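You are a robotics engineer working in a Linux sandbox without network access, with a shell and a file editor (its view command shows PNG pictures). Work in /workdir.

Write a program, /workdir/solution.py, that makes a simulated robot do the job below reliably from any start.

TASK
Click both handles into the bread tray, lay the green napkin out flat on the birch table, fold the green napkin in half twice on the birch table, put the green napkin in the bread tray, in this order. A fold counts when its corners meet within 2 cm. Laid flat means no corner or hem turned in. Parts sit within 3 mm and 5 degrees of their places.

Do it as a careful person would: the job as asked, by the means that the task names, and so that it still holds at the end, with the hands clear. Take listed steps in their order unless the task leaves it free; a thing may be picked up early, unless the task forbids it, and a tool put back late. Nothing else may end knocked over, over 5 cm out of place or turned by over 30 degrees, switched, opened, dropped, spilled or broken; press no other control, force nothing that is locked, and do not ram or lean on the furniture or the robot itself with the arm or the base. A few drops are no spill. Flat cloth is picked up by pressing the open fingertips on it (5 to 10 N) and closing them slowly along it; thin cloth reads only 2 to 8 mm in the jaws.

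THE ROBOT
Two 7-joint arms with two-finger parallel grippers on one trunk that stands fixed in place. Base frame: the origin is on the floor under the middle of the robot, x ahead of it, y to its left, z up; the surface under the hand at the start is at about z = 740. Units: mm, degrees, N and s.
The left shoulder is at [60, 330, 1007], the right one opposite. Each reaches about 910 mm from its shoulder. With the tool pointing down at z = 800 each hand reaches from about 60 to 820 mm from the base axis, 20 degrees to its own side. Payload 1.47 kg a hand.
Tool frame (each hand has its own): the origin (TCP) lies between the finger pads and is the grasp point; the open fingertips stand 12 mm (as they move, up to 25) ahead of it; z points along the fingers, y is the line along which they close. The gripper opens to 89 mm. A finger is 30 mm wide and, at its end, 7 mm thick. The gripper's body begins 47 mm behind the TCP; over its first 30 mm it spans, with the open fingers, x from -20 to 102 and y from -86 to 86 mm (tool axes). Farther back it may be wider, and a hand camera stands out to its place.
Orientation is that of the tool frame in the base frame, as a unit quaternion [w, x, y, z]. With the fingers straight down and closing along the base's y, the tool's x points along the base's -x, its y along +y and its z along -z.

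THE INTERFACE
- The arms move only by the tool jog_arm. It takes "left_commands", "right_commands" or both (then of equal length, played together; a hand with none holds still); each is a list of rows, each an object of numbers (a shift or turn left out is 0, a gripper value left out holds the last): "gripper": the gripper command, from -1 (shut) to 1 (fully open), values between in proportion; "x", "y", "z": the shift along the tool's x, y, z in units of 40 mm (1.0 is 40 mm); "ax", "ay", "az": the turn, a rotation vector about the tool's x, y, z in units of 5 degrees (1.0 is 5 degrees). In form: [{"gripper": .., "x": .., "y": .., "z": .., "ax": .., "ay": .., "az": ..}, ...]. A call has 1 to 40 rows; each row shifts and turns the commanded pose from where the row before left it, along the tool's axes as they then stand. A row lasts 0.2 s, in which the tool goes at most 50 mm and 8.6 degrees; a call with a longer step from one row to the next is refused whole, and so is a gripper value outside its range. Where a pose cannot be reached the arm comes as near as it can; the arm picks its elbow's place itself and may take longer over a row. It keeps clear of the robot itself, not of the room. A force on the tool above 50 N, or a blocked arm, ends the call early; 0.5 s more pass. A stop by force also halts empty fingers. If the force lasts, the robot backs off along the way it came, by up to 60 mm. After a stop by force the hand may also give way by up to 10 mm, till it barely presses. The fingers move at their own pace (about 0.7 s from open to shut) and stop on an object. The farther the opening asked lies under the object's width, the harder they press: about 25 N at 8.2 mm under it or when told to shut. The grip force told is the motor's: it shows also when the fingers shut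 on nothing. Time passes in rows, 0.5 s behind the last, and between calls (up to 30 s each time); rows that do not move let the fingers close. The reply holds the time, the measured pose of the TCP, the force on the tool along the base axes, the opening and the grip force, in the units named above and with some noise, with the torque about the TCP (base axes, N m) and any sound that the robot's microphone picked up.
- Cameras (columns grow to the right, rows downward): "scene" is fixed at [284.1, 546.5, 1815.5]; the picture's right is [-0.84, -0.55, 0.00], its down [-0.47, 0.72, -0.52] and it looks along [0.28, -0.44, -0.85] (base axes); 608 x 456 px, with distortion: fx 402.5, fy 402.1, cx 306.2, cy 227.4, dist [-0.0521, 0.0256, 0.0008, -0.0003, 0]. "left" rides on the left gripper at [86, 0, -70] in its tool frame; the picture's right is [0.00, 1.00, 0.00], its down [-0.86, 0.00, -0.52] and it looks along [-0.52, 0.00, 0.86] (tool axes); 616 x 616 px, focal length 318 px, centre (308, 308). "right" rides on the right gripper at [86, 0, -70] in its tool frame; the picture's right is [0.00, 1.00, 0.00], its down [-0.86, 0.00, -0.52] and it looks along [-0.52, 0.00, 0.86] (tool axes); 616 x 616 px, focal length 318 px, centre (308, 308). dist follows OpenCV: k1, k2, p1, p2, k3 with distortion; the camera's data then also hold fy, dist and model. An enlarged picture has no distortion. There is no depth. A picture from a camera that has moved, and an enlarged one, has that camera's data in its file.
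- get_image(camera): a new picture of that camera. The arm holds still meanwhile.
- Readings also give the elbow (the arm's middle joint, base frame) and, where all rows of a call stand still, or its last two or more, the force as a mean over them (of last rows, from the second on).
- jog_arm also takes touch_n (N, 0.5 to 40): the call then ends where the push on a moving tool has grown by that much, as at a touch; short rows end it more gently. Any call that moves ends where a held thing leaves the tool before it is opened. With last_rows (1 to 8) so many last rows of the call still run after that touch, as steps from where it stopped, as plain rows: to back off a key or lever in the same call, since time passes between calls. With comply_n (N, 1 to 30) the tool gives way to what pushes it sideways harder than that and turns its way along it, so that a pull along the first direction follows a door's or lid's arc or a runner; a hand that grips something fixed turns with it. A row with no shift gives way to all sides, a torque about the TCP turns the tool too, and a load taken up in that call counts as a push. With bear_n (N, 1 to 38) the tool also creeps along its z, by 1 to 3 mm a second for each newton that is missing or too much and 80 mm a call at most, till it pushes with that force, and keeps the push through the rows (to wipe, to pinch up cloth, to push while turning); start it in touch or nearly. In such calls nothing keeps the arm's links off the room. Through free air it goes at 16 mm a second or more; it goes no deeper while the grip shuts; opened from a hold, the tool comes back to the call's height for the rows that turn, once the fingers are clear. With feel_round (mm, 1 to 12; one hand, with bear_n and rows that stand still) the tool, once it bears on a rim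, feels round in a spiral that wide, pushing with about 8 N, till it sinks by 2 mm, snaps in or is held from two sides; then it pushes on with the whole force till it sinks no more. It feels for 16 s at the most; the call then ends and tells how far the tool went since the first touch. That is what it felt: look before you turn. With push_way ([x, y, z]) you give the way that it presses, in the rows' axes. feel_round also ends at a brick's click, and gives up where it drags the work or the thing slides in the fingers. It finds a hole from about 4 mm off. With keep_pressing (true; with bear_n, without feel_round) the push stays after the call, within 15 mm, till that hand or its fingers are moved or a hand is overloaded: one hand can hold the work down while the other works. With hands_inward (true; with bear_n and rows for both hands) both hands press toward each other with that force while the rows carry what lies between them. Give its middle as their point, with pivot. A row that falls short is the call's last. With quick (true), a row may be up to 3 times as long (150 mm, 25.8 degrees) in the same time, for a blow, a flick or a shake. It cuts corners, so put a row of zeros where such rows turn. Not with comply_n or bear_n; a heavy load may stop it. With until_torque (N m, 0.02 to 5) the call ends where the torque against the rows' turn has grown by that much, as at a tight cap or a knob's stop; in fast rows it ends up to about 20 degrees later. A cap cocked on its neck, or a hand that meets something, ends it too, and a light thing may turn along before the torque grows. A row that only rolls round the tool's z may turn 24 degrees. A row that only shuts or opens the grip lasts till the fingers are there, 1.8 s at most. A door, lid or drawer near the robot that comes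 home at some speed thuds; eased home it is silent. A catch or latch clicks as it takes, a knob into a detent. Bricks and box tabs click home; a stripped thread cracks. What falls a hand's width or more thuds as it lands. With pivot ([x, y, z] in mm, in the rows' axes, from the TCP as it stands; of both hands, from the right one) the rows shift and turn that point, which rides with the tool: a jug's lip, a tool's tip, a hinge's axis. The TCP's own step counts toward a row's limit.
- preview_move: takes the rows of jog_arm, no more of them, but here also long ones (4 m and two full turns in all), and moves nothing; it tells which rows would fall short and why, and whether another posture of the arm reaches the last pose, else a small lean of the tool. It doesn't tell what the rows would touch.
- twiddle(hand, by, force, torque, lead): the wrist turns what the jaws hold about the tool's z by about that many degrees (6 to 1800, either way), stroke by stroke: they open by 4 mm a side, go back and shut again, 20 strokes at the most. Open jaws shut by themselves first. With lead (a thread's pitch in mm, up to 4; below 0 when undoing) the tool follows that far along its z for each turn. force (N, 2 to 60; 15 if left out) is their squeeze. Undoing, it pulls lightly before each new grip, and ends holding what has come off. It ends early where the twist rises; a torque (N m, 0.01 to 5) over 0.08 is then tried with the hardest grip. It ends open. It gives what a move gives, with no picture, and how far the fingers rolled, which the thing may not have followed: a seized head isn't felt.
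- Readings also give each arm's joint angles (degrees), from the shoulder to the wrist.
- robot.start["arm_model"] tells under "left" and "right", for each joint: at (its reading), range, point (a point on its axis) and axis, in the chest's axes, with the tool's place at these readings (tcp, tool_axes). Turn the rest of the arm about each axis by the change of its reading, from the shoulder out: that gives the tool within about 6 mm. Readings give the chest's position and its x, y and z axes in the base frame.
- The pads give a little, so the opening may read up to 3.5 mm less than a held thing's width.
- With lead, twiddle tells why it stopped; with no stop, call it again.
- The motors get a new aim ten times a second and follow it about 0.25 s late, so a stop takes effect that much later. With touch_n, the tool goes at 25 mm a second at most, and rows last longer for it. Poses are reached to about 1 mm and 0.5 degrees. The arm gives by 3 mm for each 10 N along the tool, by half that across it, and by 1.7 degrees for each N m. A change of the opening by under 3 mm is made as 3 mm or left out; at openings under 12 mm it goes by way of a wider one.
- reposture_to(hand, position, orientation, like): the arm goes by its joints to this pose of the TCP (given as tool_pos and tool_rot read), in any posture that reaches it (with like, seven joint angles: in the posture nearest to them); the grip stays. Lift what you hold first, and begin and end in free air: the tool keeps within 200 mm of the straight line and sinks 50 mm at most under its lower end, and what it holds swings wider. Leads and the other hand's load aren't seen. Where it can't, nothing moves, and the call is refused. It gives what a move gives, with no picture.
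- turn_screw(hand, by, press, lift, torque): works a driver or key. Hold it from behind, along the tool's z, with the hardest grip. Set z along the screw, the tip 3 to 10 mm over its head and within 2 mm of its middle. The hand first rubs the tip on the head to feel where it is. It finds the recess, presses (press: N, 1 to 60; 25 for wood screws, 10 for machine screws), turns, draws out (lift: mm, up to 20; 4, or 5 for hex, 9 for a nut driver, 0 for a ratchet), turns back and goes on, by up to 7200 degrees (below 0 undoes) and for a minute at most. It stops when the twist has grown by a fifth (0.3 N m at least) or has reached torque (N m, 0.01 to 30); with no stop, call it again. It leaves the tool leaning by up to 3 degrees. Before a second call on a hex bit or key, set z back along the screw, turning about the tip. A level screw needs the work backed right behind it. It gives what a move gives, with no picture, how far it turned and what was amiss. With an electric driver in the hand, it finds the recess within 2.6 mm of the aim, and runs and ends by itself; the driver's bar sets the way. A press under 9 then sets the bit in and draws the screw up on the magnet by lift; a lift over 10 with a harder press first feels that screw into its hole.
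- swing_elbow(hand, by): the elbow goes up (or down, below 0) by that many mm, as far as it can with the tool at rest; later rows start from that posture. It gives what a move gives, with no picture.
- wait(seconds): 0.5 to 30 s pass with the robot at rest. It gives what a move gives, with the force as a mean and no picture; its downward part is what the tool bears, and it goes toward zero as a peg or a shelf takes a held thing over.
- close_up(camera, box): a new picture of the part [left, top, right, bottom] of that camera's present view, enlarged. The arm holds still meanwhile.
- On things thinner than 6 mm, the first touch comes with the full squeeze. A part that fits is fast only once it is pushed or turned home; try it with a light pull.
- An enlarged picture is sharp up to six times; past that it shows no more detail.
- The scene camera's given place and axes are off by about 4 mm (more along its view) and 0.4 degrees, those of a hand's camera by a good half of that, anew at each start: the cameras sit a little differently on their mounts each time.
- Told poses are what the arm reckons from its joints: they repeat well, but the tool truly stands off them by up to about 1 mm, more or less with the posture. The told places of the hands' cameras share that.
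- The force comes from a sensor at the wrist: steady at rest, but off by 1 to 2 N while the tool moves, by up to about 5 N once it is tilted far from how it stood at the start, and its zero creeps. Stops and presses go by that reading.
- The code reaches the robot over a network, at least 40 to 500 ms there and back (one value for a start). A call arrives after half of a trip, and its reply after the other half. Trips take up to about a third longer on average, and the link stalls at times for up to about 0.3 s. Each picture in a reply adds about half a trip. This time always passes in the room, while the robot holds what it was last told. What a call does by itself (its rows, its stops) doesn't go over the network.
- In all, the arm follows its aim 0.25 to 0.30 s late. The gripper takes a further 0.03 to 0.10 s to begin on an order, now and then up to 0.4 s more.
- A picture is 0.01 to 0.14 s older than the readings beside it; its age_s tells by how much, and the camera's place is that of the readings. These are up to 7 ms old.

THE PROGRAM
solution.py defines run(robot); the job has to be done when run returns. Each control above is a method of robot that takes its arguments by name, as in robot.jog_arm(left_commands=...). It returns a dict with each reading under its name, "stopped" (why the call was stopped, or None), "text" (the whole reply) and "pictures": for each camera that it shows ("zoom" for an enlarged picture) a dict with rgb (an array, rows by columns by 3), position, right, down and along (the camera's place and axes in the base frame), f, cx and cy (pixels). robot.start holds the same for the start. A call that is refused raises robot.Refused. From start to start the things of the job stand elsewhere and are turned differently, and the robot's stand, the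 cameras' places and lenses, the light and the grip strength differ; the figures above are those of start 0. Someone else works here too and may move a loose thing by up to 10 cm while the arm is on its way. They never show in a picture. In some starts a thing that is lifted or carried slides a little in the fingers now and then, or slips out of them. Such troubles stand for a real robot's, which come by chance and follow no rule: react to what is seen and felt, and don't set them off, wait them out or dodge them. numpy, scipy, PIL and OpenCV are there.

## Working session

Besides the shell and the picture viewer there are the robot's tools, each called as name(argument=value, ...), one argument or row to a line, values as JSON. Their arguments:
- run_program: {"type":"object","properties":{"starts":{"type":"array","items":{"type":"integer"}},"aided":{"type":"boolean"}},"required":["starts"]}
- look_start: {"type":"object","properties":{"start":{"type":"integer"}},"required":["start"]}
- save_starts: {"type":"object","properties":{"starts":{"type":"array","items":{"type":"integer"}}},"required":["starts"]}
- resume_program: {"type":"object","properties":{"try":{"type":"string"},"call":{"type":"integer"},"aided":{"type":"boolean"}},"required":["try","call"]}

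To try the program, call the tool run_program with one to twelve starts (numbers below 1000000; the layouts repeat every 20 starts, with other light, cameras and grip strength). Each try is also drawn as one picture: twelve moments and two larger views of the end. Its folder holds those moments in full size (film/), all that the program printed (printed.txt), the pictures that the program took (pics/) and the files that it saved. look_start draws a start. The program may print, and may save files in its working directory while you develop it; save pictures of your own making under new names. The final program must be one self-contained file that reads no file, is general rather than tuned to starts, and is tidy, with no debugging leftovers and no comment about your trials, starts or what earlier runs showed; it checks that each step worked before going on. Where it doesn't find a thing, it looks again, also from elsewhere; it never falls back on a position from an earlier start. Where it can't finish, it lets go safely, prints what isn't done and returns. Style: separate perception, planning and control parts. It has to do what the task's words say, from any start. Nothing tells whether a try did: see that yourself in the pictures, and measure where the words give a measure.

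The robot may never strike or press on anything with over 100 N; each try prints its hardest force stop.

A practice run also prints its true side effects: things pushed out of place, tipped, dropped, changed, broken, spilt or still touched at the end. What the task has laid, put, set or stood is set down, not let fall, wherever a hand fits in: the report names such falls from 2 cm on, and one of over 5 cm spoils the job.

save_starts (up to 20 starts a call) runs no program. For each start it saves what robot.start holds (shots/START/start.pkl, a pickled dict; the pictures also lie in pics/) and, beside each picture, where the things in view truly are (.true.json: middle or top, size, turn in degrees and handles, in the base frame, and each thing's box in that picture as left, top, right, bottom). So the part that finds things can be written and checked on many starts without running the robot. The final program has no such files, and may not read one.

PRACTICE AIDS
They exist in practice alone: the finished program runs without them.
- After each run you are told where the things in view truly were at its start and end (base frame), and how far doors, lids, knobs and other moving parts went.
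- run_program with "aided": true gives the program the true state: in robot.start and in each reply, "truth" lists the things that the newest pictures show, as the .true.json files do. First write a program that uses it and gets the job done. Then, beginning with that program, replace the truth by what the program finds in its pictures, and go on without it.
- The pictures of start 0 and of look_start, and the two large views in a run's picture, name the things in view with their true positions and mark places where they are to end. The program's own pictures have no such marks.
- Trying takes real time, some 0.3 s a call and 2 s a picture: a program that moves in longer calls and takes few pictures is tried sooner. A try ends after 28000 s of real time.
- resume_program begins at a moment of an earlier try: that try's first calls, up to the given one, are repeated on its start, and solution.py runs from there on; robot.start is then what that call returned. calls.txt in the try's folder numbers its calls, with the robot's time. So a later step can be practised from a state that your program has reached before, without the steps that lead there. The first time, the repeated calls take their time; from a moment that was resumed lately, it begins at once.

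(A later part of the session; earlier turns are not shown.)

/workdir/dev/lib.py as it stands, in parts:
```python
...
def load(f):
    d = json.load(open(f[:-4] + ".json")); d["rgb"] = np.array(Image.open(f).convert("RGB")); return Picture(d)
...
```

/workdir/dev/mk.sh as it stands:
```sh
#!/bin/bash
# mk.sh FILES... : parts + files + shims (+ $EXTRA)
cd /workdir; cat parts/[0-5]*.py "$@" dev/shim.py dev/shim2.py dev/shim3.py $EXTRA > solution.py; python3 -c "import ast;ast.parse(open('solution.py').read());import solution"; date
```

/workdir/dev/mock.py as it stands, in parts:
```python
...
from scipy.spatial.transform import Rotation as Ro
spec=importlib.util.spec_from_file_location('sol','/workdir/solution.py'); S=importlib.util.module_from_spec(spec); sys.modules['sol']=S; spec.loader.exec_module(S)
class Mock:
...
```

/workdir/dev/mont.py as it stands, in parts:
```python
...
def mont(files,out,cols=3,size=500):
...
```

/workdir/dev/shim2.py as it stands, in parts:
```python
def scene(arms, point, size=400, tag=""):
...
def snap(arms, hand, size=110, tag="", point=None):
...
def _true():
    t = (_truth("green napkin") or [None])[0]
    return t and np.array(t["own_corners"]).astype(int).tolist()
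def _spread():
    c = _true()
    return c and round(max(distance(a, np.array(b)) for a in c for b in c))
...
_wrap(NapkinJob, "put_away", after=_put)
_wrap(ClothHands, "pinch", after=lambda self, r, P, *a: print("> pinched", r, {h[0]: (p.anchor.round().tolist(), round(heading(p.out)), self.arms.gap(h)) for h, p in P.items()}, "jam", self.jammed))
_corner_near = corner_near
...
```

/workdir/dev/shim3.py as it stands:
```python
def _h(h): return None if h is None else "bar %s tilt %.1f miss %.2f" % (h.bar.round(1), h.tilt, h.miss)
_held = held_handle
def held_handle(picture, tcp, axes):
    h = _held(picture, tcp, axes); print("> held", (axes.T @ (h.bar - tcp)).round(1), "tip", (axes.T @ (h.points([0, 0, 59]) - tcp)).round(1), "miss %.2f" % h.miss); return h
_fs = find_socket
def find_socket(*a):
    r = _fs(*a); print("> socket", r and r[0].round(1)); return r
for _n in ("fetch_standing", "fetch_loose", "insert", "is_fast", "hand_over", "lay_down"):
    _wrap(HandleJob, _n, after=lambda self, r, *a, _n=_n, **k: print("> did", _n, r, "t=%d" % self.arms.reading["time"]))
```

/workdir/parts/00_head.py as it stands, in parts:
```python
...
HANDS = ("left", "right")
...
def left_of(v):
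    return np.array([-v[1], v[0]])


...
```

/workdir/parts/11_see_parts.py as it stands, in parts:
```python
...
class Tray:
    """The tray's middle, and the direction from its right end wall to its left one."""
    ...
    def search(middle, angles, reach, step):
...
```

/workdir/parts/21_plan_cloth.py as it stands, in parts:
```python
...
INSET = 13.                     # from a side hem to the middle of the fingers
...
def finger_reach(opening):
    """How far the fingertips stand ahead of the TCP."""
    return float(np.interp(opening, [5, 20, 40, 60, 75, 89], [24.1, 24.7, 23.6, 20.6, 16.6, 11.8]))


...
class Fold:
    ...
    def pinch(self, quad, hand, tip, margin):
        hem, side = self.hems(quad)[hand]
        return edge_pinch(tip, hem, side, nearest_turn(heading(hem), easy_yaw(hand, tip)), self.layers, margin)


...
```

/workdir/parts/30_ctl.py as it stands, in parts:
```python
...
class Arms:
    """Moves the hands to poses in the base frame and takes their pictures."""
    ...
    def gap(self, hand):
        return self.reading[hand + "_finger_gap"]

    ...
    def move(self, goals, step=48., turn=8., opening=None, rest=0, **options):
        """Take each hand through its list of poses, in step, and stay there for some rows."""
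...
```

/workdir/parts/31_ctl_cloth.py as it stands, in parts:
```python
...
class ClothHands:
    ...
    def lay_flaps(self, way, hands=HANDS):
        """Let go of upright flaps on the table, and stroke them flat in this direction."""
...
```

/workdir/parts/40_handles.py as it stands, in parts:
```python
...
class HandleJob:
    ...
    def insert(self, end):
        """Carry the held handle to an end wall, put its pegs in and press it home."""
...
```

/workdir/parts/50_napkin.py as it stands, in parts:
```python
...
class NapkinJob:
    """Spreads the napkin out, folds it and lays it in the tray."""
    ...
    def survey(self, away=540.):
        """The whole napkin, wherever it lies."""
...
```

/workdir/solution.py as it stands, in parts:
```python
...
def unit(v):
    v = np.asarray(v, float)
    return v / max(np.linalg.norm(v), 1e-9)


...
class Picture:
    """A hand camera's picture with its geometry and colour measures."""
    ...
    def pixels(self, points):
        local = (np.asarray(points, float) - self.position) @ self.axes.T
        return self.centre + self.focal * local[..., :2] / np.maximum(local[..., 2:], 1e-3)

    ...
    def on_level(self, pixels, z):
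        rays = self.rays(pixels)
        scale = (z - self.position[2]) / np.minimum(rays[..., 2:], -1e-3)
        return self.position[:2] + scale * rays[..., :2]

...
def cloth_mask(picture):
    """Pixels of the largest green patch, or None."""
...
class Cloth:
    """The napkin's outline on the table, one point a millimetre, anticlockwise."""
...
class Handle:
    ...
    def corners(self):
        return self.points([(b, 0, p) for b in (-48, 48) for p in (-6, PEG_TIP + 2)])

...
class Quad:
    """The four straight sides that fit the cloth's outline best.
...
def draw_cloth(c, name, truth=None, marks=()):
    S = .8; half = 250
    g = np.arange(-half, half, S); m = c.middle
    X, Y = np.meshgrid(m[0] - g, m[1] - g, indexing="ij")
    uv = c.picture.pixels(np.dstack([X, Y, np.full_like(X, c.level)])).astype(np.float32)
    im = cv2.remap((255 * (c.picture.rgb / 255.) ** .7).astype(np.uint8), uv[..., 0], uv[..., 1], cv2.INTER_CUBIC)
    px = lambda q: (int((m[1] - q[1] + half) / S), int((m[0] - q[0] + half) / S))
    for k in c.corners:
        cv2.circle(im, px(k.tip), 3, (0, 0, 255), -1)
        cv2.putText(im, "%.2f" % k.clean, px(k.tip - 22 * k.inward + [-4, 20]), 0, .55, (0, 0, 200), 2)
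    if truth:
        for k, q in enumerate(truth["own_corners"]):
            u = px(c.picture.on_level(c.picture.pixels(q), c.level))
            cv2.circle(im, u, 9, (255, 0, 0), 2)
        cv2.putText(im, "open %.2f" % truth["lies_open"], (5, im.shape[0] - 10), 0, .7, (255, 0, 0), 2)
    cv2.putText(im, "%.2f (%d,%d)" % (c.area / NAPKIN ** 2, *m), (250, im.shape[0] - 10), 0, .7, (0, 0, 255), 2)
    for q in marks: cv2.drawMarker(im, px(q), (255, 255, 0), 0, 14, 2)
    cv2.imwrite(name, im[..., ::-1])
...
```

```bash
cd /workdir; for s in 1 2 3 4 5 9 11 12 19; do echo == $s; awk '/^! fold 1/{f=1} f' runs/050_start$s/log.txt | grep -E "^(> pinched|> curtain|> left behind True|! )" | sed -E "s/\(\[[0-9., -]*\], -?[0-9]+, ([0-9.]+)\)/\1/g" | sed "s/> pinched //; s/'//g" | cut -c1-150 | tr '\n' ';' ; echo; done
```

```text
== 1
! fold 1 True t=572 ;True {l: 9.2, r: 11.3} jam [left, right];True {l: 11.3} jam [left];True {l: 3.9} jam [];! fold 2 True t=667 21;True {l: 2.8} jam [];True {r: 3.2} jam [];> curtain (5, 790) 29 [[632, 255, 742], [629, 256, 744], [630, 260, 749], [609, 263, 758]];> curtain (140, 985) 41 [[541, 250, 825], [548, 258, 827], [554, 263, 836], [565, 265, 854]];> curtain (140, 888) 48 [[494, -258, 824], [501, -239, 827], [507, -235, 837], [518, -231, 855]];! put True t=721 29;
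== 2
! fold 1 True t=300 ;True {l: 1.9, r: 4.4} jam [right];True {l: 3.7} jam [];! fold 2 True t=388 23;True {l: 3.7} jam [];True {r: 3.0} jam [];> curtain (5, 790) 19 [[601, 259, 746], [618, 255, 742], [610, 261, 743], [619, 257, 741]];> curtain (140, 985) 32 [[547, 263, 853], [535, 250, 832], [535, 252, 833], [532, 248, 829]];> curtain (140, 888) 28 [[580, -313, 853], [566, -321, 836], [567, -320, 837], [561, -321, 834]];! put True t=454 25;
== 3
! fold 1 True t=319 ;True {l: 1.9, r: 8.4} jam [right];True {l: 2.8} jam [];True {l: 2.5} jam [];True {l: 2.5} jam [];! fold 2 True t=448 10;True {l: 2.8} jam [];True {r: 2.8} jam [];> curtain (5, 790) 9 [[611, 256, 749], [615, 256, 741], [614, 253, 741], [610, 253, 741]];> curtain (140, 985) 23 [[547, 264, 840], [539, 253, 831], [537, 248, 828], [537, 245, 832]];> curtain (140, 888) 22 [[590, -374, 843], [581, -378, 843], [577, -383, 837], [574, -389, 841]];! put True t=507 26;
== 4
! fold 1 True t=298 ;True {l: 2.0, r: 3.5} jam [];True {l: 2.3} jam [];True {l: 2.0} jam [];True {l: 3.2} jam [];! fold 2 True t=424 15;True {l: 3.2} jam [];True {r: 2.9} jam [right];> curtain (5, 790) 14 [[615, 253, 743], [620, 253, 755], [614, 248, 749], [618, 252, 741]];> curtain (140, 985) 27 [[553, 258, 839], [567, 263, 842], [561, 262, 847], [541, 256, 843]];> curtain (140, 888) 31 [[542, -377, 839], [561, -368, 844], [557, -368, 849], [530, -366, 847]];! put True t=501 18;
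== 5
! fold 1 True t=382 ;True {l: 2.4, r: 9.1} jam [right];True {l: 2.4} jam [];True {l: 2.4} jam [];True {l: 2.4} jam [];! fold 2 True t=512 8;True {l: 2.8} jam [];True {r: 2.8} jam [];> curtain (5, 790) 8 [[619, 265, 741], [623, 262, 743], [618, 266, 747], [619, 264, 741]];> curtain (140, 985) 17 [[528, 258, 830], [533, 259, 832], [539, 268, 839], [526, 259, 836]];> curtain (140, 888) 14 [[503, -356, 833], [507, -360, 835], [515, -353, 838], [501, -356, 840]];! put False t=565 25;
== 9
! fold 1 True t=311 ;True {l: 1.9, r: 3.2} jam [left, right];True {l: 1.9} jam [];True {l: 1.9} jam [];True {l: 1.9} jam [];! fold 2 True t=455 21;True {l: 3.2} jam [left];True {r: 3.5} jam [];> curtain (5, 790) 25 [[601, 282, 741], [601, 269, 742], [605, 287, 741], [590, 291, 743]];> curtain (140, 985) 36 [[542, 272, 844], [546, 257, 842], [551, 286, 841], [563, 286, 855]];> curtain (140, 888) 40 [[513, -255, 841], [511, -278, 838], [523, -248, 837], [538, -251, 851]];! put True t=523 25;
== 11
! fold 1 True t=391 ;True {l: 1.4, r: 2.5} jam [right];True {l: 8.3} jam [left];True {l: 8.6} jam [left];True {l: 11.2} jam [left];! fold 2 False t=518 104;
== 12
! fold 1 True t=463 ;True {l: 2.3, r: 3.6} jam [];True {l: 3.9} jam [];! fold 2 False t=526 29;
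== 19
! fold 1 True t=379 ;True {l: 1.9, r: 1.9} jam [right];True {l: 1.9} jam [left];True {l: 1.9} jam [];True {l: 1.9} jam [];> left behind True [[629, 249, 753], [366, 244, 832], [289, 230, 741], [634, 247, 742]];True {l: 2.4, r: 3.2} jam [];True {l: 1.9} jam [];True {l: 3.5} jam [];! fold 2 False t=586 24;
```

```bash
cd /workdir && cat dev/folds.py dev/last.py dev/pics.py; ls runs/050_start3 | grep '^s'
```

```text
import sys,glob,re,numpy as np,json
for d in sorted(glob.glob(f'/workdir/runs/{sys.argv[1]}_*'),key=lambda d:int(d.split('start')[1])):
    L=open(d+'/log.txt').read().split('\n'); last=None; out=[]
    for i,l in enumerate(L):
        if m:=re.match(r'c(\d+) \w+ area [\d.]+ true (\[.*\]) ',l): last=(int(m[1]),np.array(json.loads(m[2])))
        if l.startswith('! flat'): c=last[1]; out.append('c%d hems %s'%(last[0],np.linalg.norm(c-np.roll(c,1,0),axis=1).round().astype(int)))
        if l.startswith('! fold 1 True'):
            c0=c; c=last[1]; 
            near=sorted(np.argsort(c0[:,0])[:2],key=lambda k:c0[k,1]); far=sorted(np.argsort(c0[:,0])[2:],key=lambda k:c0[k,1])
            out.append('| F1 near %s far %s'%(c[near[0]]-c[near[1]],c[far[0]]-c[far[1]])); order=[far[0],near[0],near[1]]; base=far[1]
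        if l.startswith('! fold 2 True'): c=last[1]; out.append('| F2 '+' '.join(str(c[k]-c[base]) for k in order)+' max %d'%max(np.linalg.norm(a-b) for a in c for b in c))
    if out and 'F2' in out[-1]: c=last[1]; out.append('| end '+' '.join(str(c[k]-c[base]) for k in order)+' max %d'%max(np.linalg.norm(a-b) for a in c for b in c))
    if out: print(d.split('start')[1]+':',re.sub(r'\[ +','[',re.sub(' +',' ',' '.join(out))))
# last.py cols size RUN... : all snaps and the last cloth view of these runs
import sys,glob; sys.path.insert(0,'/workdir/dev'); from mont import mont
fs=[]
for r in sys.argv[3:]:
    fs+=sorted(glob.glob(f'/workdir/runs/{r}*/s[0-9]*.png'))+sorted(glob.glob(f'/workdir/runs/{r}*/c[0-9]*.png'))[-1:]
mont(fs,'/workdir/tmp/m.png',int(sys.argv[1]),int(sys.argv[2]))
# pics.py RUN cols size start:k,k,k ... (or start:all)
import sys,glob; sys.path.insert(0,'/workdir/dev'); from mont import mont
run,cols,size=sys.argv[1],int(sys.argv[2]),int(sys.argv[3]); fs=[]
for a in sys.argv[4:]:
    s,l=a.split(':'); d=f'/workdir/runs/{run}_start{s}'
    fs+=sorted(glob.glob(d+'/c[0-9][0-9].png')) if l=='all' else [f'{d}/c{int(k):02d}.png' if k.isdigit() else glob.glob(f'{d}/{k}*.png')[0] for k in l.split(',')]
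mont(fs,'/workdir/tmp/m.png',cols,size)
s01_l_f1_2.png
s02_l_f1_3.png
s03_l_f2_2.png
s04_r_put2.png
solution.py
```

```bash
cd /workdir && python3 dev/folds.py 050; for s in 1 7 8 14 12; do echo == $s; grep -E "^(q |> (relay|iron|shake|fetch))" runs/050_start$s/log.txt | sed 's/\[\[.*\]\]//; s/\. / /g; s/\.\]/]/g; s/  */ /g' | awk '/^q/{q=$0} /^>/{print q, $0}' | sed 's/waves \[[^]]*\]//' | tail -n +2 | cut -c3-150; done
```

```text
1: c15 hems [347 349 344 354] | F1 near [3 3 7] far [-3 -3 6] | F2 [-2 0 0] [-1 3 7] [-15 -1 15] max 21 | end [13 -6 1] [2 -6 7] [-12 -7 15] max 28
2: c5 hems [345 356 347 354] | F1 near [-3 -4 10] far [-4 -4 4] | F2 [-10 5 1] [-3 -2 1] [-22 4 3] max 22 | end [-1 6 0] [4 4 0] [-18 16 3] max 25
3: c7 hems [355 355 344 350] | F1 near [11 -4 15] far [2 1 3] | F2 [4 0 0] [6 3 0] [2 2 9] max 9 | end [13 -3 0] [8 7 0] [-4 16 5] max 25
4: c6 hems [353 347 355 355] | F1 near [-2 -3 9] far [-2 -1 9] | F2 [-3 2 2] [7 0 13] [-1 -6 6] max 15 | end [10 -1 0] [11 5 13] [5 3 9] max 17
5: c8 hems [352 346 353 349] | F1 near [8 -10 15] far [-2 3 0] | F2 [0 1 0] [5 -3 3] [0 1 7] max 7 | end [7 -1 0] [4 -2 2] [-10 15 10] max 25
9: c6 hems [344 352 346 351] | F1 near [6 -2 8] far [7 -24 11] | F2 [0 -15 1] [5 3 0] [-5 5 2] max 20 | end [5 -24 0] [17 -8 -1] [8 -7 0] max 24
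11: c8 hems [354 354 342 354] | F1 near [10 6 8] far [4 -2 0]
12: c10 hems [346 347 348 351] | F1 near [3 -13 -4] far [-2 2 1]
19: c8 hems [352 348 354 351] | F1 near [2 -2 6] far [-5 2 10]
== 1
t=169 sides [310 310 365 359] gaps [ 5 -6 33 11]  cr [15 61 13 14] bulge 23 > relay pair 1.36 -5 near
t=211 sides [346 351 351 355] gaps [ 0 -1 4 29]  cr [15 16 16 47] bulge 16 > iron_corners [3]
t=230 sides [349 351 355 356] gaps [-0 1 3 29]  cr [16 17 15 44] bulge 16 > relay pair 1.02 -3 far
t=282 sides [345 354 349 352] gaps [ 0 5 15 29]  cr [16 15 15 31] bulge 16 > iron_corners [3]
t=301 sides [351 352 353 355] gaps [ 1 5 11 9]  cr [15 16 16 31] bulge 16 > relay pair 0.76 89 side
t=345 sides [355 349 351 354] gaps [11 3 3 8]  cr [23 16 16 14] bulge 16 > iron_corners [0]
t=364 sides [353 354 355 353] gaps [-5 3 4 8]  cr [14 16 15 14] bulge 16 > relay pair 0.81 3 near
t=420 sides [350 352 353 353] gaps [4 2 6 5]  cr [14 14 14 14] bulge 16 > relay pair 0.85 1 near
t=462 sides [355 353 355 355] gaps [-0 9 18 6]  cr [13 16 27 14] bulge 16 > iron_corners [2]
t=479 sides [355 353 356 356] gaps [-1 8 2 7]  cr [14 16 16 15] bulge 16 > relay pair 0.97 1 near
== 7
t=193 sides [345 346 349 355] gaps [ 0 16 1 5]  cr [13 71 16 16] bulge 15 > iron_corners [1]
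t=210 sides [349 344 353 351] gaps [ 1 1 -0 7]  cr [13 17 14 14] bulge 14 > relay pair 1.42 -1 near
t=251 sides [345 344 353 352] gaps [ 2 1 12 1]  cr [14 15 31 15] bulge 14 > relay pair 1.25 -2 near
t=293 sides [349 348 355 356] gaps [-2 4 1 8]  cr [13 17 14 14] bulge 14 > relay pair 1.12 -1 far
t=336 sides [349 351 354 356] gaps [-1 0 3 7]  cr [13 13 13 14] bulge 14 > relay pair 1.09 89 side
t=382 sides [355 348 348 358] gaps [8 0 5 2]  cr [14 13 13 13] bulge 14 > relay pair 0.63 90 side
t=426 sides [355 350 351 355] gaps [ 2 18 0 8]  cr [14 13 14 17] bulge 15 > relay pair 0.69 0 near
t=469 sides [355 352 349 356] gaps [12 4 3 -1]  cr [17 15 12 14] bulge 15 > relay pair 0.73 0 near
== 8
t=193 sides [347 343 346 353] gaps [2 8 1 4]  cr [16 16 16 27] bulge 16 > relay pair 1.12 0 far
t=245 sides [347 347 347 355] gaps [ 3 6 -1 5]  cr [16 15 16 20] bulge 16 > relay pair 0.98 -2 near
t=292 sides [351 350 350 351] gaps [11 2 2 0]  cr [19 16 15 16] bulge 16 > relay pair 1.03 0 far
t=346 sides [349 353 351 353] gaps [11 1 2 0]  cr [23 16 15 16] bulge 16 > iron_corners [0]
t=367 sides [353 354 354 349] gaps [6 0 2 0]  cr [22 16 16 15] bulge 17 > relay pair 1.11 2 far
t=420 sides [351 351 353 352] gaps [8 1 2 1]  cr [21 16 15 15] bulge 17 > relay pair 0.66 -1 near
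t=472 sides [350 350 351 355] gaps [ 2 9 -1 3]  cr [16 15 16 15] bulge 16 > relay pair 0.13 89 side
== 14
t=339 sides [332 298 343 267] gaps [ 2 6 -2 19]  cr [23 89 16 16] bulge 29 > relay pair -0.12 -2 far
t=393 sides [341 298 350 328] gaps [ 4 -5 2 15]  cr [36 75 16 19] bulge 16 > relay pair 0.30 92 side
t=441 sides [345 352 348 351] gaps [16 -1 8 4]  cr [28 16 14 15] bulge 15 > relay pair 0.74 0 far
t=494 sides [350 355 349 351] gaps [13 -1 17 2]  cr [29 16 14 15] bulge 15 > iron_corners [0]
== 12
t=179 sides [273 339 353 349] gaps [ 4 -4 7 9]  cr [15 53 16 18] bulge 20 > relay pair 1.16 -10 near
t=221 sides [346 346 343 350] gaps [ 6 20 6 1]  cr [16 49 25 21] bulge 17 > relay pair 1.10 1 near
t=276 sides [347 348 351 353] gaps [ 9 2 -1 4]  cr [19 16 15 19] bulge 17 > relay pair 1.04 -1 far
t=321 sides [348 350 351 353] gaps [10 3 2 4]  cr [20 17 16 20] bulge 17 > relay pair 0.54 -1 near
t=364 sides [347 343 339 357] gaps [ 6 7 11 2]  cr [15 18 25 20] bulge 17 > relay pair 0.67 90 side
```

```bash
cd /workdir && python3 dev/last.py 5 320 050_start1/ 050_start3/ 050_start5/ 050_start2/ 2>/dev/null; python3 - <<'EOF'
import sys,glob; sys.path.insert(0,'/workdir/dev'); from mont import mont
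fs=[]
for s in (1,2,3,4,5,9):
    d=f'/workdir/runs/050_start{s}'
    fs+=sorted(glob.glob(d+'/c[0-9]*.png'))[-1:]+glob.glob(d+'/s*put2.png')
mont(fs,'/workdir/tmp/m.png',4,400)
EOF
```

```text
(no output)
```

View /workdir/tmp/m.png

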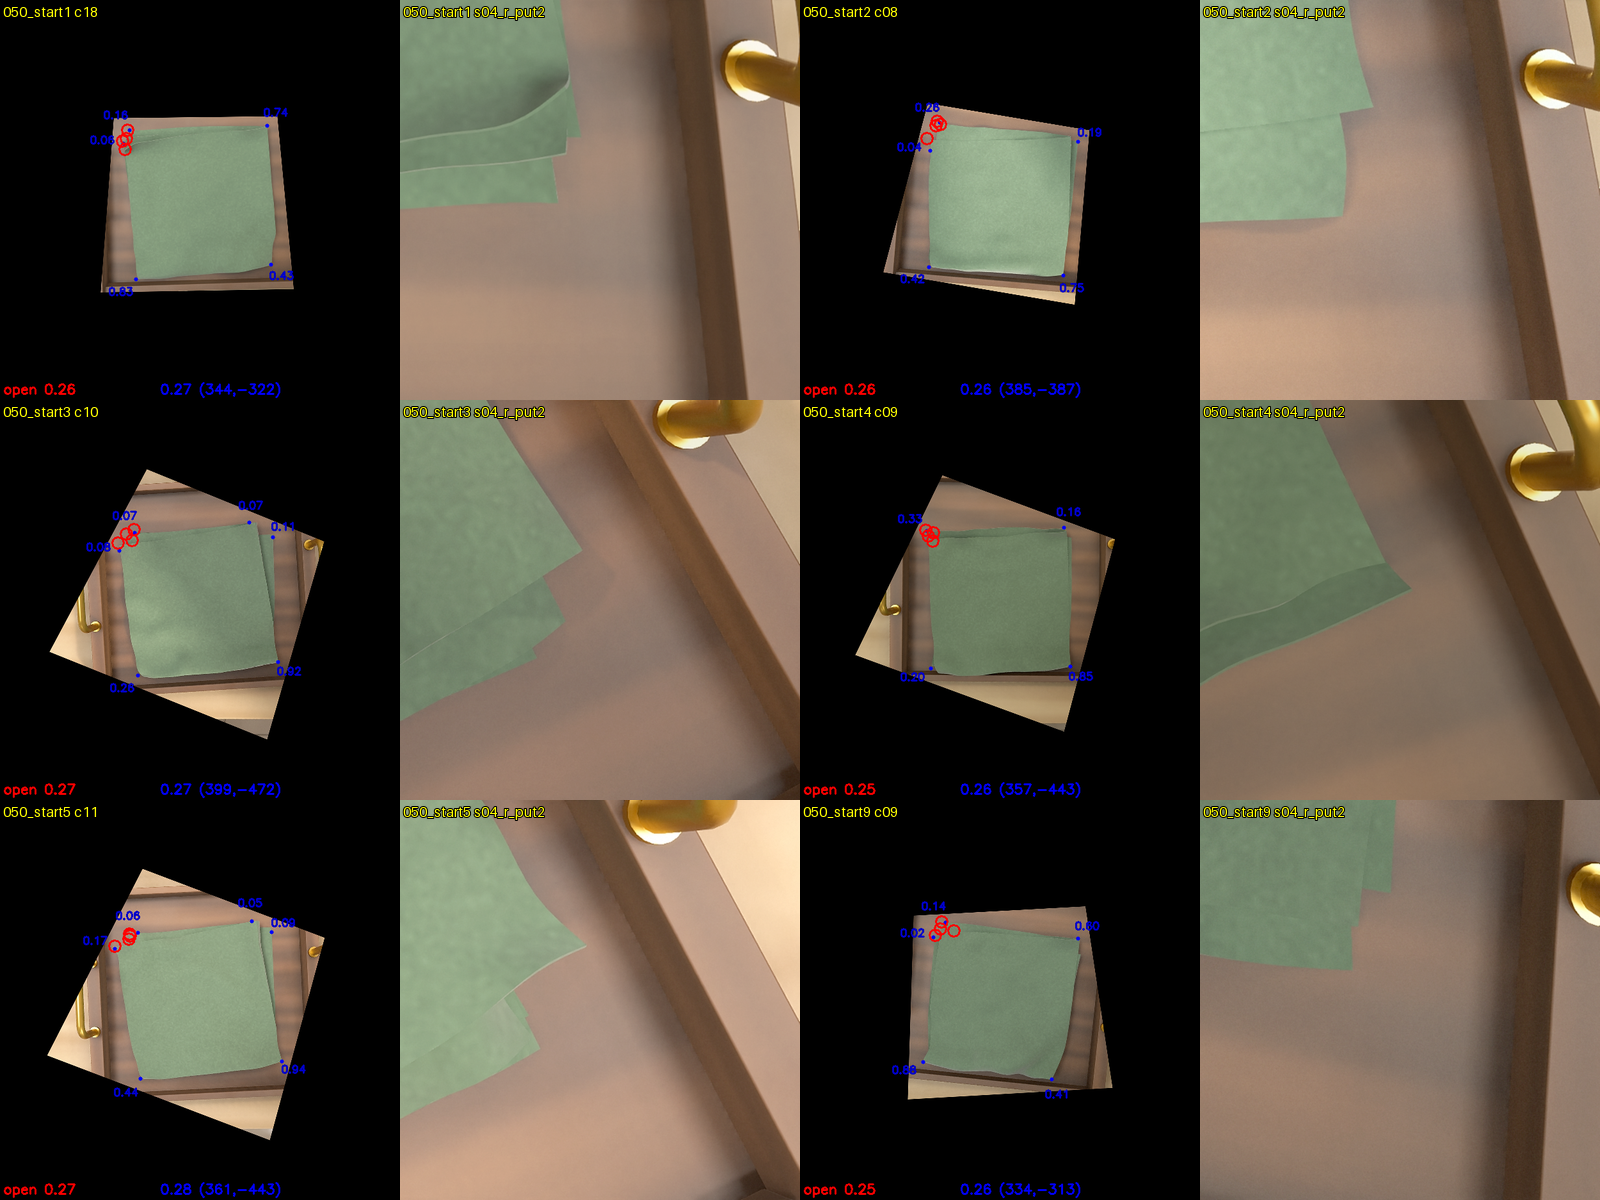

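```bash
cd /workdir && cat > dev/zoomc.py <<'EOF'
# zoomc.py cols size half RUN start:c:corner ... : contrast-enhanced top view around a Quad corner (4: whole)
import sys,pickle,numpy as np,cv2,importlib.util
spec=importlib.util.spec_from_file_location('sol','/workdir/solution.py'); S=importlib.util.module_from_spec(spec); sys.modules['sol']=S; spec.loader.exec_module(S)
cols,size,half=map(int,sys.argv[1:4]); run=sys.argv[4]; ims=[]
for a in sys.argv[5:]:
    s,c,k=a.split(':'); d,t,level=pickle.load(open(f'/workdir/runs/{run}_start{s}/c{int(c):02d}.pkl','rb'))
    P=S.Picture(d); C=S.Cloth(P,S.cloth_mask(P),level); q=S.Quad(C); k=int(k)
    m=q.middle if k==4 else q.corners[k]+S.unit(q.middle-q.corners[k])*half*.9
    g=np.linspace(-half,half,size); X,Y=np.meshgrid(m[0]-g,m[1]-g,indexing='ij')
    uv=P.pixels(np.dstack([X,Y,np.full_like(X,level)])).astype(np.float32)
    im=cv2.remap(P.rgb,uv[...,0],uv[...,1],cv2.INTER_CUBIC).astype(float)
    ref=np.median(P.brightness[C.mask]); im=np.clip(128+(im/ref-1)*330,0,255).astype(np.uint8)
    for z in t['own_corners'] if t else []:
        u=P.on_level(P.pixels(z),level); p=(int((m[1]-u[1]+half)/2/half*size),int((m[0]-u[0]+half)/2/half*size))
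        cv2.circle(im,p,4,(255,0,0),1); cv2.putText(im,'%d'%(z[2]-level+1),(p[0]+5,p[1]-3),0,.4,(255,0,0),1)
    cv2.putText(im,a,(4,size-6),0,.5,(0,0,255),2); ims.append(im)
while len(ims)%cols: ims.append(ims[0]*0)
cv2.imwrite('/workdir/tmp/m.png',np.vstack([np.hstack(ims[i:i+cols]) for i in range(0,len(ims),cols)])[...,::-1])
EOF
A=""; for s in 1 2 3 4 5 9 12 19; do c=$(awk '/^c[0-9]+ /{c=substr($1,2)} /^! fold 2/{print c+0}' runs/050_start$s/log.txt); A="$A $s:$c:4"; done; echo $A; python3 dev/zoomc.py 4 400 115 050 $A
```

```text
1:17:4 2:7:4 3:9:4 4:8:4 5:10:4 9:8:4 12:12:4 19:11:4
```

View /workdir/tmp/m.png

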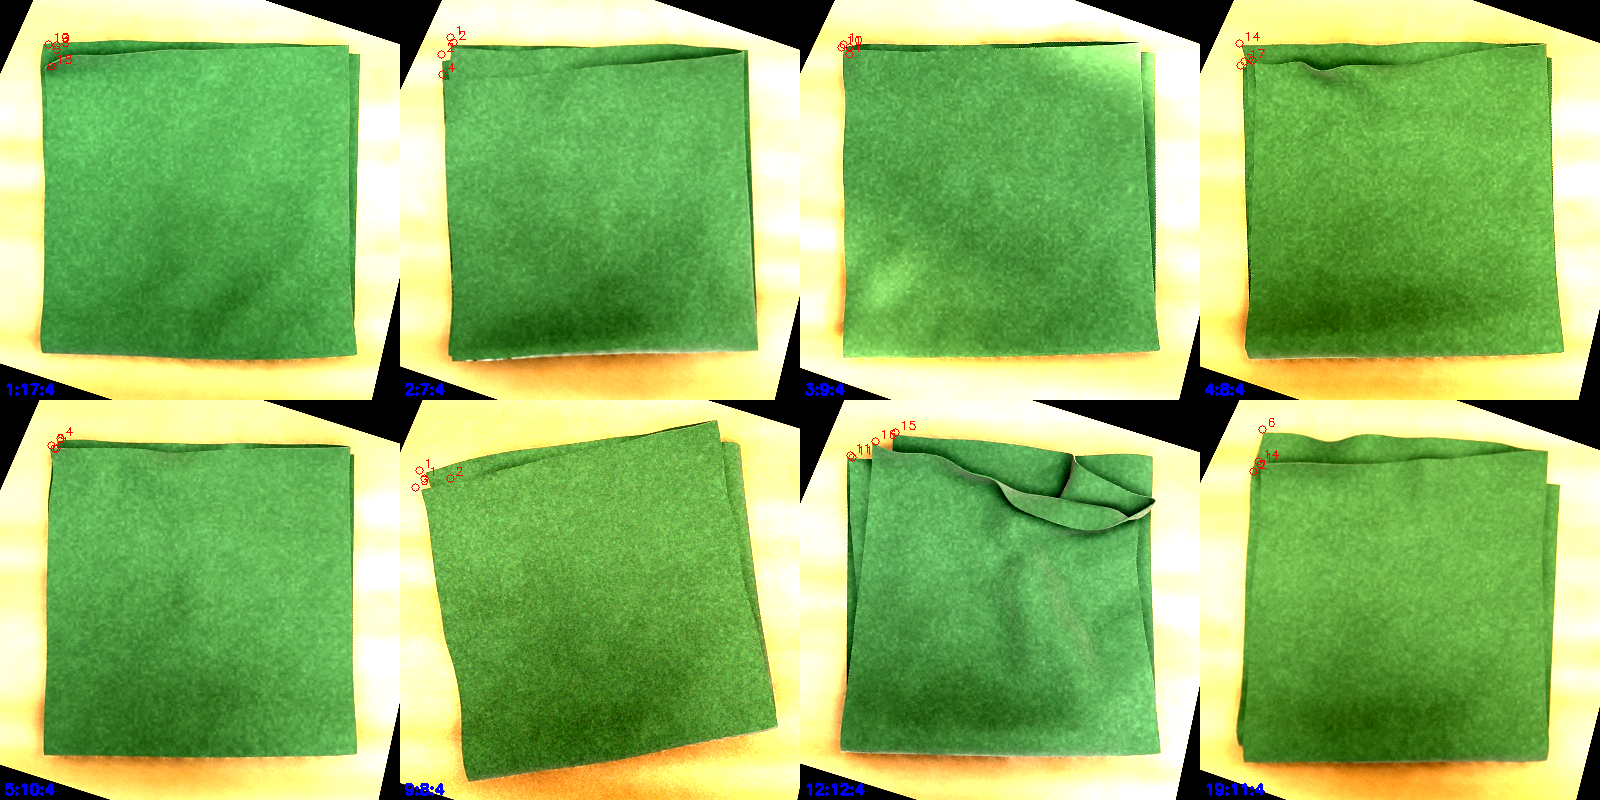

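```bash
cd /workdir && cat > dev/grips.py <<'EOF'
import sys,glob,re,numpy as np,json
for run in sys.argv[1:]:
  for d in sorted(glob.glob(f'/workdir/runs/{run}_*'),key=lambda d:int(d.split('start')[1])):
    L=open(d+'/log.txt').read().split('\n'); f=False; out=[]; c=None
    for l in L:
        if m:=re.match(r'c(\d+) \w+ area [\d.]+ true (\[.*\]) ',l): c=np.array(json.loads(m[2]))
        if l.startswith('! flat'):
            near=sorted(np.argsort(c[:,0])[:2],key=lambda k:c[k,1]); far=sorted(np.argsort(c[:,0])[2:],key=lambda k:c[k,1]); T2,T1,B2,B1=near[0],near[1],far[0],far[1]
        if l.startswith('! fold 1 True'): f=True
        if not f: continue
        if m:=re.search(r'\| l (\[[^]]*\]).*? g([\d.]+)/',l): p=np.array(json.loads(m[1]))[:3]-[0,0,24.5]; g=m[2]
        if m:=re.match(r'> corner .* -> \[(.*)\] true (\[.*\])',l):
            t=np.array(json.loads(m[2])); tip=np.array(m[1].split(),float)
            if tip[0]<400 and tip[1]>170: pre='pre T2 %s T1 %s'%((t[T2]-[*tip,741]).round().astype(int),(t[T1]-[*tip,741]).round().astype(int))
            if tip[0]>500 and tip[1]>170 and p[0]>450: end='g%s at .86 T2 %s T1 %s'%(g,(t[T2]-p).round().astype(int),(t[T1]-p).round().astype(int))
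        if l.startswith('! fold 2'):
            try: print(re.sub(r'\[ +','[',re.sub(' +',' ','%s %s | %s | F2 T2 %s T1 %s'%(d.split('/')[-1].replace('start',''),pre,end,c[T2]-c[B1],c[T1]-c[B1]))))
            except NameError: pass
            break
EOF
python3 dev/grips.py 050 040 031
```

```text
050_1 pre T2 [-1 -1 4] T1 [13 -15 0] | g3.9 at .86 T2 [-1 12 5] T1 [-1 7 0] | F2 T2 [-1 3 7] T1 [-15 -1 15]
050_2 pre T2 [-1 -3 12] T1 [11 3 0] | g1.9 at .86 T2 [0 9 22] T1 [-1 18 0] | F2 T2 [-3 -2 1] T1 [-22 4 3]
050_3 pre T2 [4 -1 11] T1 [-1 1 0] | g2.5 at .86 T2 [0 11 27] T1 [0 -1 16] | F2 T2 [6 3 0] T1 [2 2 9]
050_4 pre T2 [-2 -1 0] T1 [12 -4 5] | g3.2 at .86 T2 [-1 12 0] T1 [-1 9 10] | F2 T2 [7 0 13] T1 [-1 -6 6]
050_5 pre T2 [5 -9 19] T1 [0 -1 4] | g2.4 at .86 T2 [0 8 28] T1 [0 11 0] | F2 T2 [5 -3 3] T1 [0 1 7]
050_9 pre T2 [0 -3 6] T1 [0 1 4] | g1.9 at .86 T2 [0 9 25] T1 [-1 4 15] | F2 T2 [5 3 0] T1 [-5 5 2]
050_11 pre T2 [3 0 12] T1 [25 -16 1] | g11.2 at .86 T2 [-4 10 25] T1 [-33 -36 -45] | F2 T2 [5 2 2] T1 [-84 -50 12]
050_12 pre T2 [-3 -18 1] T1 [-3 -4 2] | g3.9 at .86 T2 [-2 -6 0] T1 [-2 7 -2] | F2 T2 [12 -26 4] T1 [7 -15 5]
050_19 pre T2 [-5 -14 3] T1 [29 -11 0] | g1.9 at .86 T2 [0 -10 29] T1 [0 4 -9] | F2 T2 [19 -2 5] T1 [-1 -2 13]
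040_0 pre T2 [3 1 0] T1 [1 0 0] | g10.1 at .86 T2 [-4 11 6] T1 [-3 14 1] | F2 T2 [2 3 14] T1 [-2 6 13]
040_1 pre T2 [4 -39 8] T1 [0 1 7] | g2.1 at .86 T2 [7 -39 26] T1 [-1 11 15] | F2 T2 [0 -51 0] T1 [-14 2 -3]
040_3 pre T2 [8 -1 1] T1 [3 -3 0] | g9.9 at .86 T2 [-5 10 12] T1 [-72 -101 -47] | F2 T2 [-5 -3 18] T1 [-72 -91 2]
040_6 pre T2 [2 -2 3] T1 [-2 3 3] | g3.1 at .86 T2 [1 10 4] T1 [0 12 -2] | F2 T2 [1 -2 11] T1 [-5 5 8]
040_10 pre T2 [4 -5 13] T1 [-1 0 0] | g2.4 at .86 T2 [-1 0 26] T1 [-1 8 -1] | F2 T2 [4 3 3] T1 [0 3 12]
040_13 pre T2 [4 -12 3] T1 [0 -2 4] | g3.2 at .86 T2 [0 3 3] T1 [0 6 2] | F2 T2 [7 -9 17] T1 [-66 -6 3]
040_15 pre T2 [12 8 11] T1 [-3 -15 0] | g2.0 at .86 T2 [2 16 10] T1 [-2 -14 -1] | F2 T2 [3 14 6] T1 [-12 -12 16]
040_16 pre T2 [0 -1 5] T1 [-2 1 0] | g8.8 at .86 T2 [0 7 24] T1 [-80 -131 -46] | F2 T2 [2 0 0] T1 [-131 -144 3]
040_17 pre T2 [4 -1 5] T1 [2 0 3] | g2.0 at .86 T2 [0 10 2] T1 [0 8 1] | F2 T2 [-4 2 12] T1 [-23 5 3]
040_18 pre T2 [8 3 3] T1 [-2 -2 0] | g10.8 at .86 T2 [-5 16 11] T1 [-1 16 11] | F2 T2 [-2 3 10] T1 [-11 1 9]
040_19 pre T2 [6 -14 16] T1 [2 -1 0] | g2.7 at .86 T2 [0 4 8] T1 [1 4 10] | F2 T2 [-5 0 6] T1 [-15 -5 7]
031_2 pre T2 [12 -5 14] T1 [1 -1 4] | g1.9 at .86 T2 [0 12 13] T1 [0 9 8] | F2 T2 [-9 1 -1] T1 [-15 -1 3]
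031_3 pre T2 [4 -5 1] T1 [1 2 0] | g2.8 at .86 T2 [0 6 0] T1 [0 8 -4] | F2 T2 [-6 -4 16] T1 [-9 0 16]
031_7 pre T2 [8 3 9] T1 [0 -1 1] | g2.8 at .86 T2 [0 6 0] T1 [0 8 -4] | F2 T2 [-345 -25 6] T1 [-350 -35 1]
031_8 pre T2 [6 -12 7] T1 [0 -4 0] | g1.6 at .86 T2 [1 0 8] T1 [-78 -136 -41] | F2 T2 [1 -8 4] T1 [-97 -149 2]
031_9 pre T2 [4 -12 11] T1 [0 -1 0] | g2.4 at .86 T2 [0 -7 25] T1 [0 8 0] | F2 T2 [14 -13 -4] T1 [14 -4 7]
031_11 pre T2 [6 -1 8] T1 [4 -3 6] | g2.2 at .86 T2 [0 9 11] T1 [0 3 15] | F2 T2 [4 -3 1] T1 [-3 -4 6]
031_12 pre T2 [1 -9 14] T1 [0 2 2] | g2.3 at .86 T2 [0 2 27] T1 [-1 11 -1] | F2 T2 [5 -10 1] T1 [3 -4 11]
```

```bash
cd /workdir && cat > dev/e30.py <<'EOF'


W = 62.
class Mid(Pinch):
    def pose(self, opening, height=2.):
        p = pose(self.anchor, self.level + height, self.yaw)
        p[2] += finger_reach(opening)
        return p
def rel(tag):
    c = np.array(_true()); print("!", tag, _spread(), c[0].tolist(), (c[1:] - c[0]).tolist())
def run(robot):
    arms = Arms(robot); tray = Tray(np.array([387., -450.]), np.array([0, 1.]))
    job = NapkinJob(arms, tray); H = job.hands
    job.last_seen = np.array([460., 165.])
    quad = Quad(job.survey(480.)); rel("start"); c = quad.corners
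    ends = {"left": (c[2] + c[3]) / 2, "right": (c[0] + c[1]) / 2}; along = unit(ends["left"] - ends["right"]); far = -left_of(along)
    P = {h: Mid(ends[h] - s * INSET * along, far, W, y) for h, s, y in zip(HANDS, (1, -1), (270, 90))}
    print("! pinch", H.pinch(P), H.jammed, [arms.gap(h) for h in HANDS]); rel("pinched")
    for h in HANDS: snap(arms, h, 110, "pinched")
    mid = (P["left"].anchor + P["right"].anchor) / 2
    start = {h: arms.pose(h) for h in HANDS}
    def at(*stops): return {h: [pose(start[h][:2] + a * far, z, start[h][3]) for a, z in stops] for h in HANDS}
    arms.move(at((0, 800)), step=20, rest=1); scene(arms, np.r_[mid, 780], 400, "tent"); rel("tent")
    for h in HANDS: snap(arms, h, 160, "tent")
    arms.move(at((0, 960)), step=20, rest=3); scene(arms, np.r_[mid, 850], 400, "hang"); rel("hang")
    arms.move(at((150, 960)), step=30, rest=3)
    arms.move(at((130, 905), (20, 800), (-20, 771)), step=20, rest=1); rel("down")
    H.lay_flaps(-far); job.last_seen = mid + 40 * far
    job.survey(380.); rel("laid")
EOF
bash dev/mk.sh dev/e30.py
```

```text
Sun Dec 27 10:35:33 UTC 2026
```

resume_program(
  try="027_start4",
  call=73,
  aided=true,
)

```text
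start 4: the program ran to its end; ended at 193 s after 31 calls; force stops 0; side effects: none; picture: runs/051_start4/film.png
truly, at the start (base frame, mm): bread tray middle [387.0, -450.0, 756.0], turned -91.0 degrees; brass handle middle [566.0, -495.0, 779.0], turned -180.0 degrees; brass handle middle [566.0, -375.0, 779.0], turned -180.0 degrees; green napkin middle [505.0, 253.0, 759.0], its own corners [[422.0, 191.0, 741.0], [448.0, 275.0, 740.0], [449.0, 277.0, 776.0], [655.0, 212.0, 741.0]], 26% lying open; birch table top [596.0, -380.0, 740.0], turned -90.0 degrees; bread tray top [387.0, -450.0, 748.0], turned -91.0 degrees; handle block middle [566.0, -435.0, 753.0], turned -90.0 degrees
truly, at the end (base frame, mm): bread tray middle [387.0, -450.0, 756.0], turned -91.0 degrees; brass handle middle [566.0, -495.0, 779.0], turned -180.0 degrees; brass handle middle [566.0, -375.0, 779.0], turned -180.0 degrees; green napkin middle [495.0, 163.0, 744.0], its own corners [[593.0, 233.0, 750.0], [572.0, 241.0, 741.0], [582.0, 242.0, 742.0], [565.0, 209.0, 743.0]], 26% lying open; birch table top [596.0, -380.0, 740.0], turned -90.0 degrees; bread tray top [387.0, -450.0, 748.0], turned -91.0 degrees; handle block middle [566.0, -435.0, 753.0], turned -90.0 degrees
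real 258 s; ! start 354 [651, 237, 755] [[-341, 11, -13], [-353, 15, -13], [-27, -13, -14]] ! pinch True ['left'] [2.9, 2.3] ! pinched 295 [626, 242, 750] [[-282, 9, -8], [-295, 14, -8], [-27, -19, -9]] ! tent 277 [614, 242, 752] [[-264, 8, -10], [-277, 13, -10], [-26, -18, -11]] ! hang 39 [503, 242, 792] [[-37, 7, 10], [-33, 11, -6], [-31, -11, 9]] ! down 39 [602, 242, 748] [[-25, 5, -7], [-15, 8, -6], [-27, -27, -5]] ! laid 38 [593, 233, 750] [[-21, 8, -9], [-11, 9, -8], [-28, -24, -7]]
```

```bash
cd /workdir && python3 dev/last.py 4 400 051; grep -E "bear_n|gripper|g[0-9]" runs/051_start4/log.txt | sed -n 4,9p | cut -c1-230
```

```text
    #6 t=152.7 jog_arm {'bear_n': 11.0} | l [479.6, 237.7, 766.8, 269.8, 0.4, -0.2] F[0.1, -0.3, 10.4] M[0.03, -0.05, 0.0] g11.9/13 | r [478.3, 90.7, 766.4, 90.3, 0.2, 0.7] F[-0.1, -0.1, 10.6] M[0.09, 0.13, 0.0] g6.4/2
    #7 t=154.1 jog_arm  | l [479.0, 237.9, 766.7, 269.8, 0.4, -0.1] F[1.1, -0.5, 5.5] M[0.02, -0.09, 0.0] g11.6/13 | r [478.1, 90.5, 766.5, 90.3, 0.1, 0.6] F[0.7, 0.6, 6.8] M[0.11, 0.08, 0.0] g6.4/1
    #8 t=155.4 jog_arm  | l [479.2, 238.2, 766.7, 269.8, 0.6, -0.2] F[0.6, -0.7, 5.8] M[-0.03, -0.08, -0.01] g10.7/28 | r [477.8, 90.2, 766.3, 90.3, 0.1, 0.6] F[0.6, 0.4, 6.5] M[0.14, 0.06, 0.01] g2.3/28
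    #9 t=157.4 jog_arm  | l [479.2, 238.1, 767.2, 269.8, 0.8, -0.3] F[-0.2, -0.2, 1.1] M[0.02, -0.05, 0.0] g9.9/27
    #10 t=159.1 jog_arm  | l [479.8, 237.9, 767.8, 269.8, 1.0, -0.3] F[-0.1, -0.1, 1.3] M[-0.07, -0.06, 0.01] g2.9/28
    #13 t=161.5 jog_arm  | l [477.1, 238.8, 796.4, 269.8, -0.9, 0.1] F[0.0, -1.5, 0.0] M[-0.05, 0.0, 0.01] g2.9/28 | r [477.1, 88.7, 794.9, 90.4, 0.0, -0.5] F[-0.1, 0.9, 0.0] M[0.1, -0.03, 0.0] g2.3/28
```

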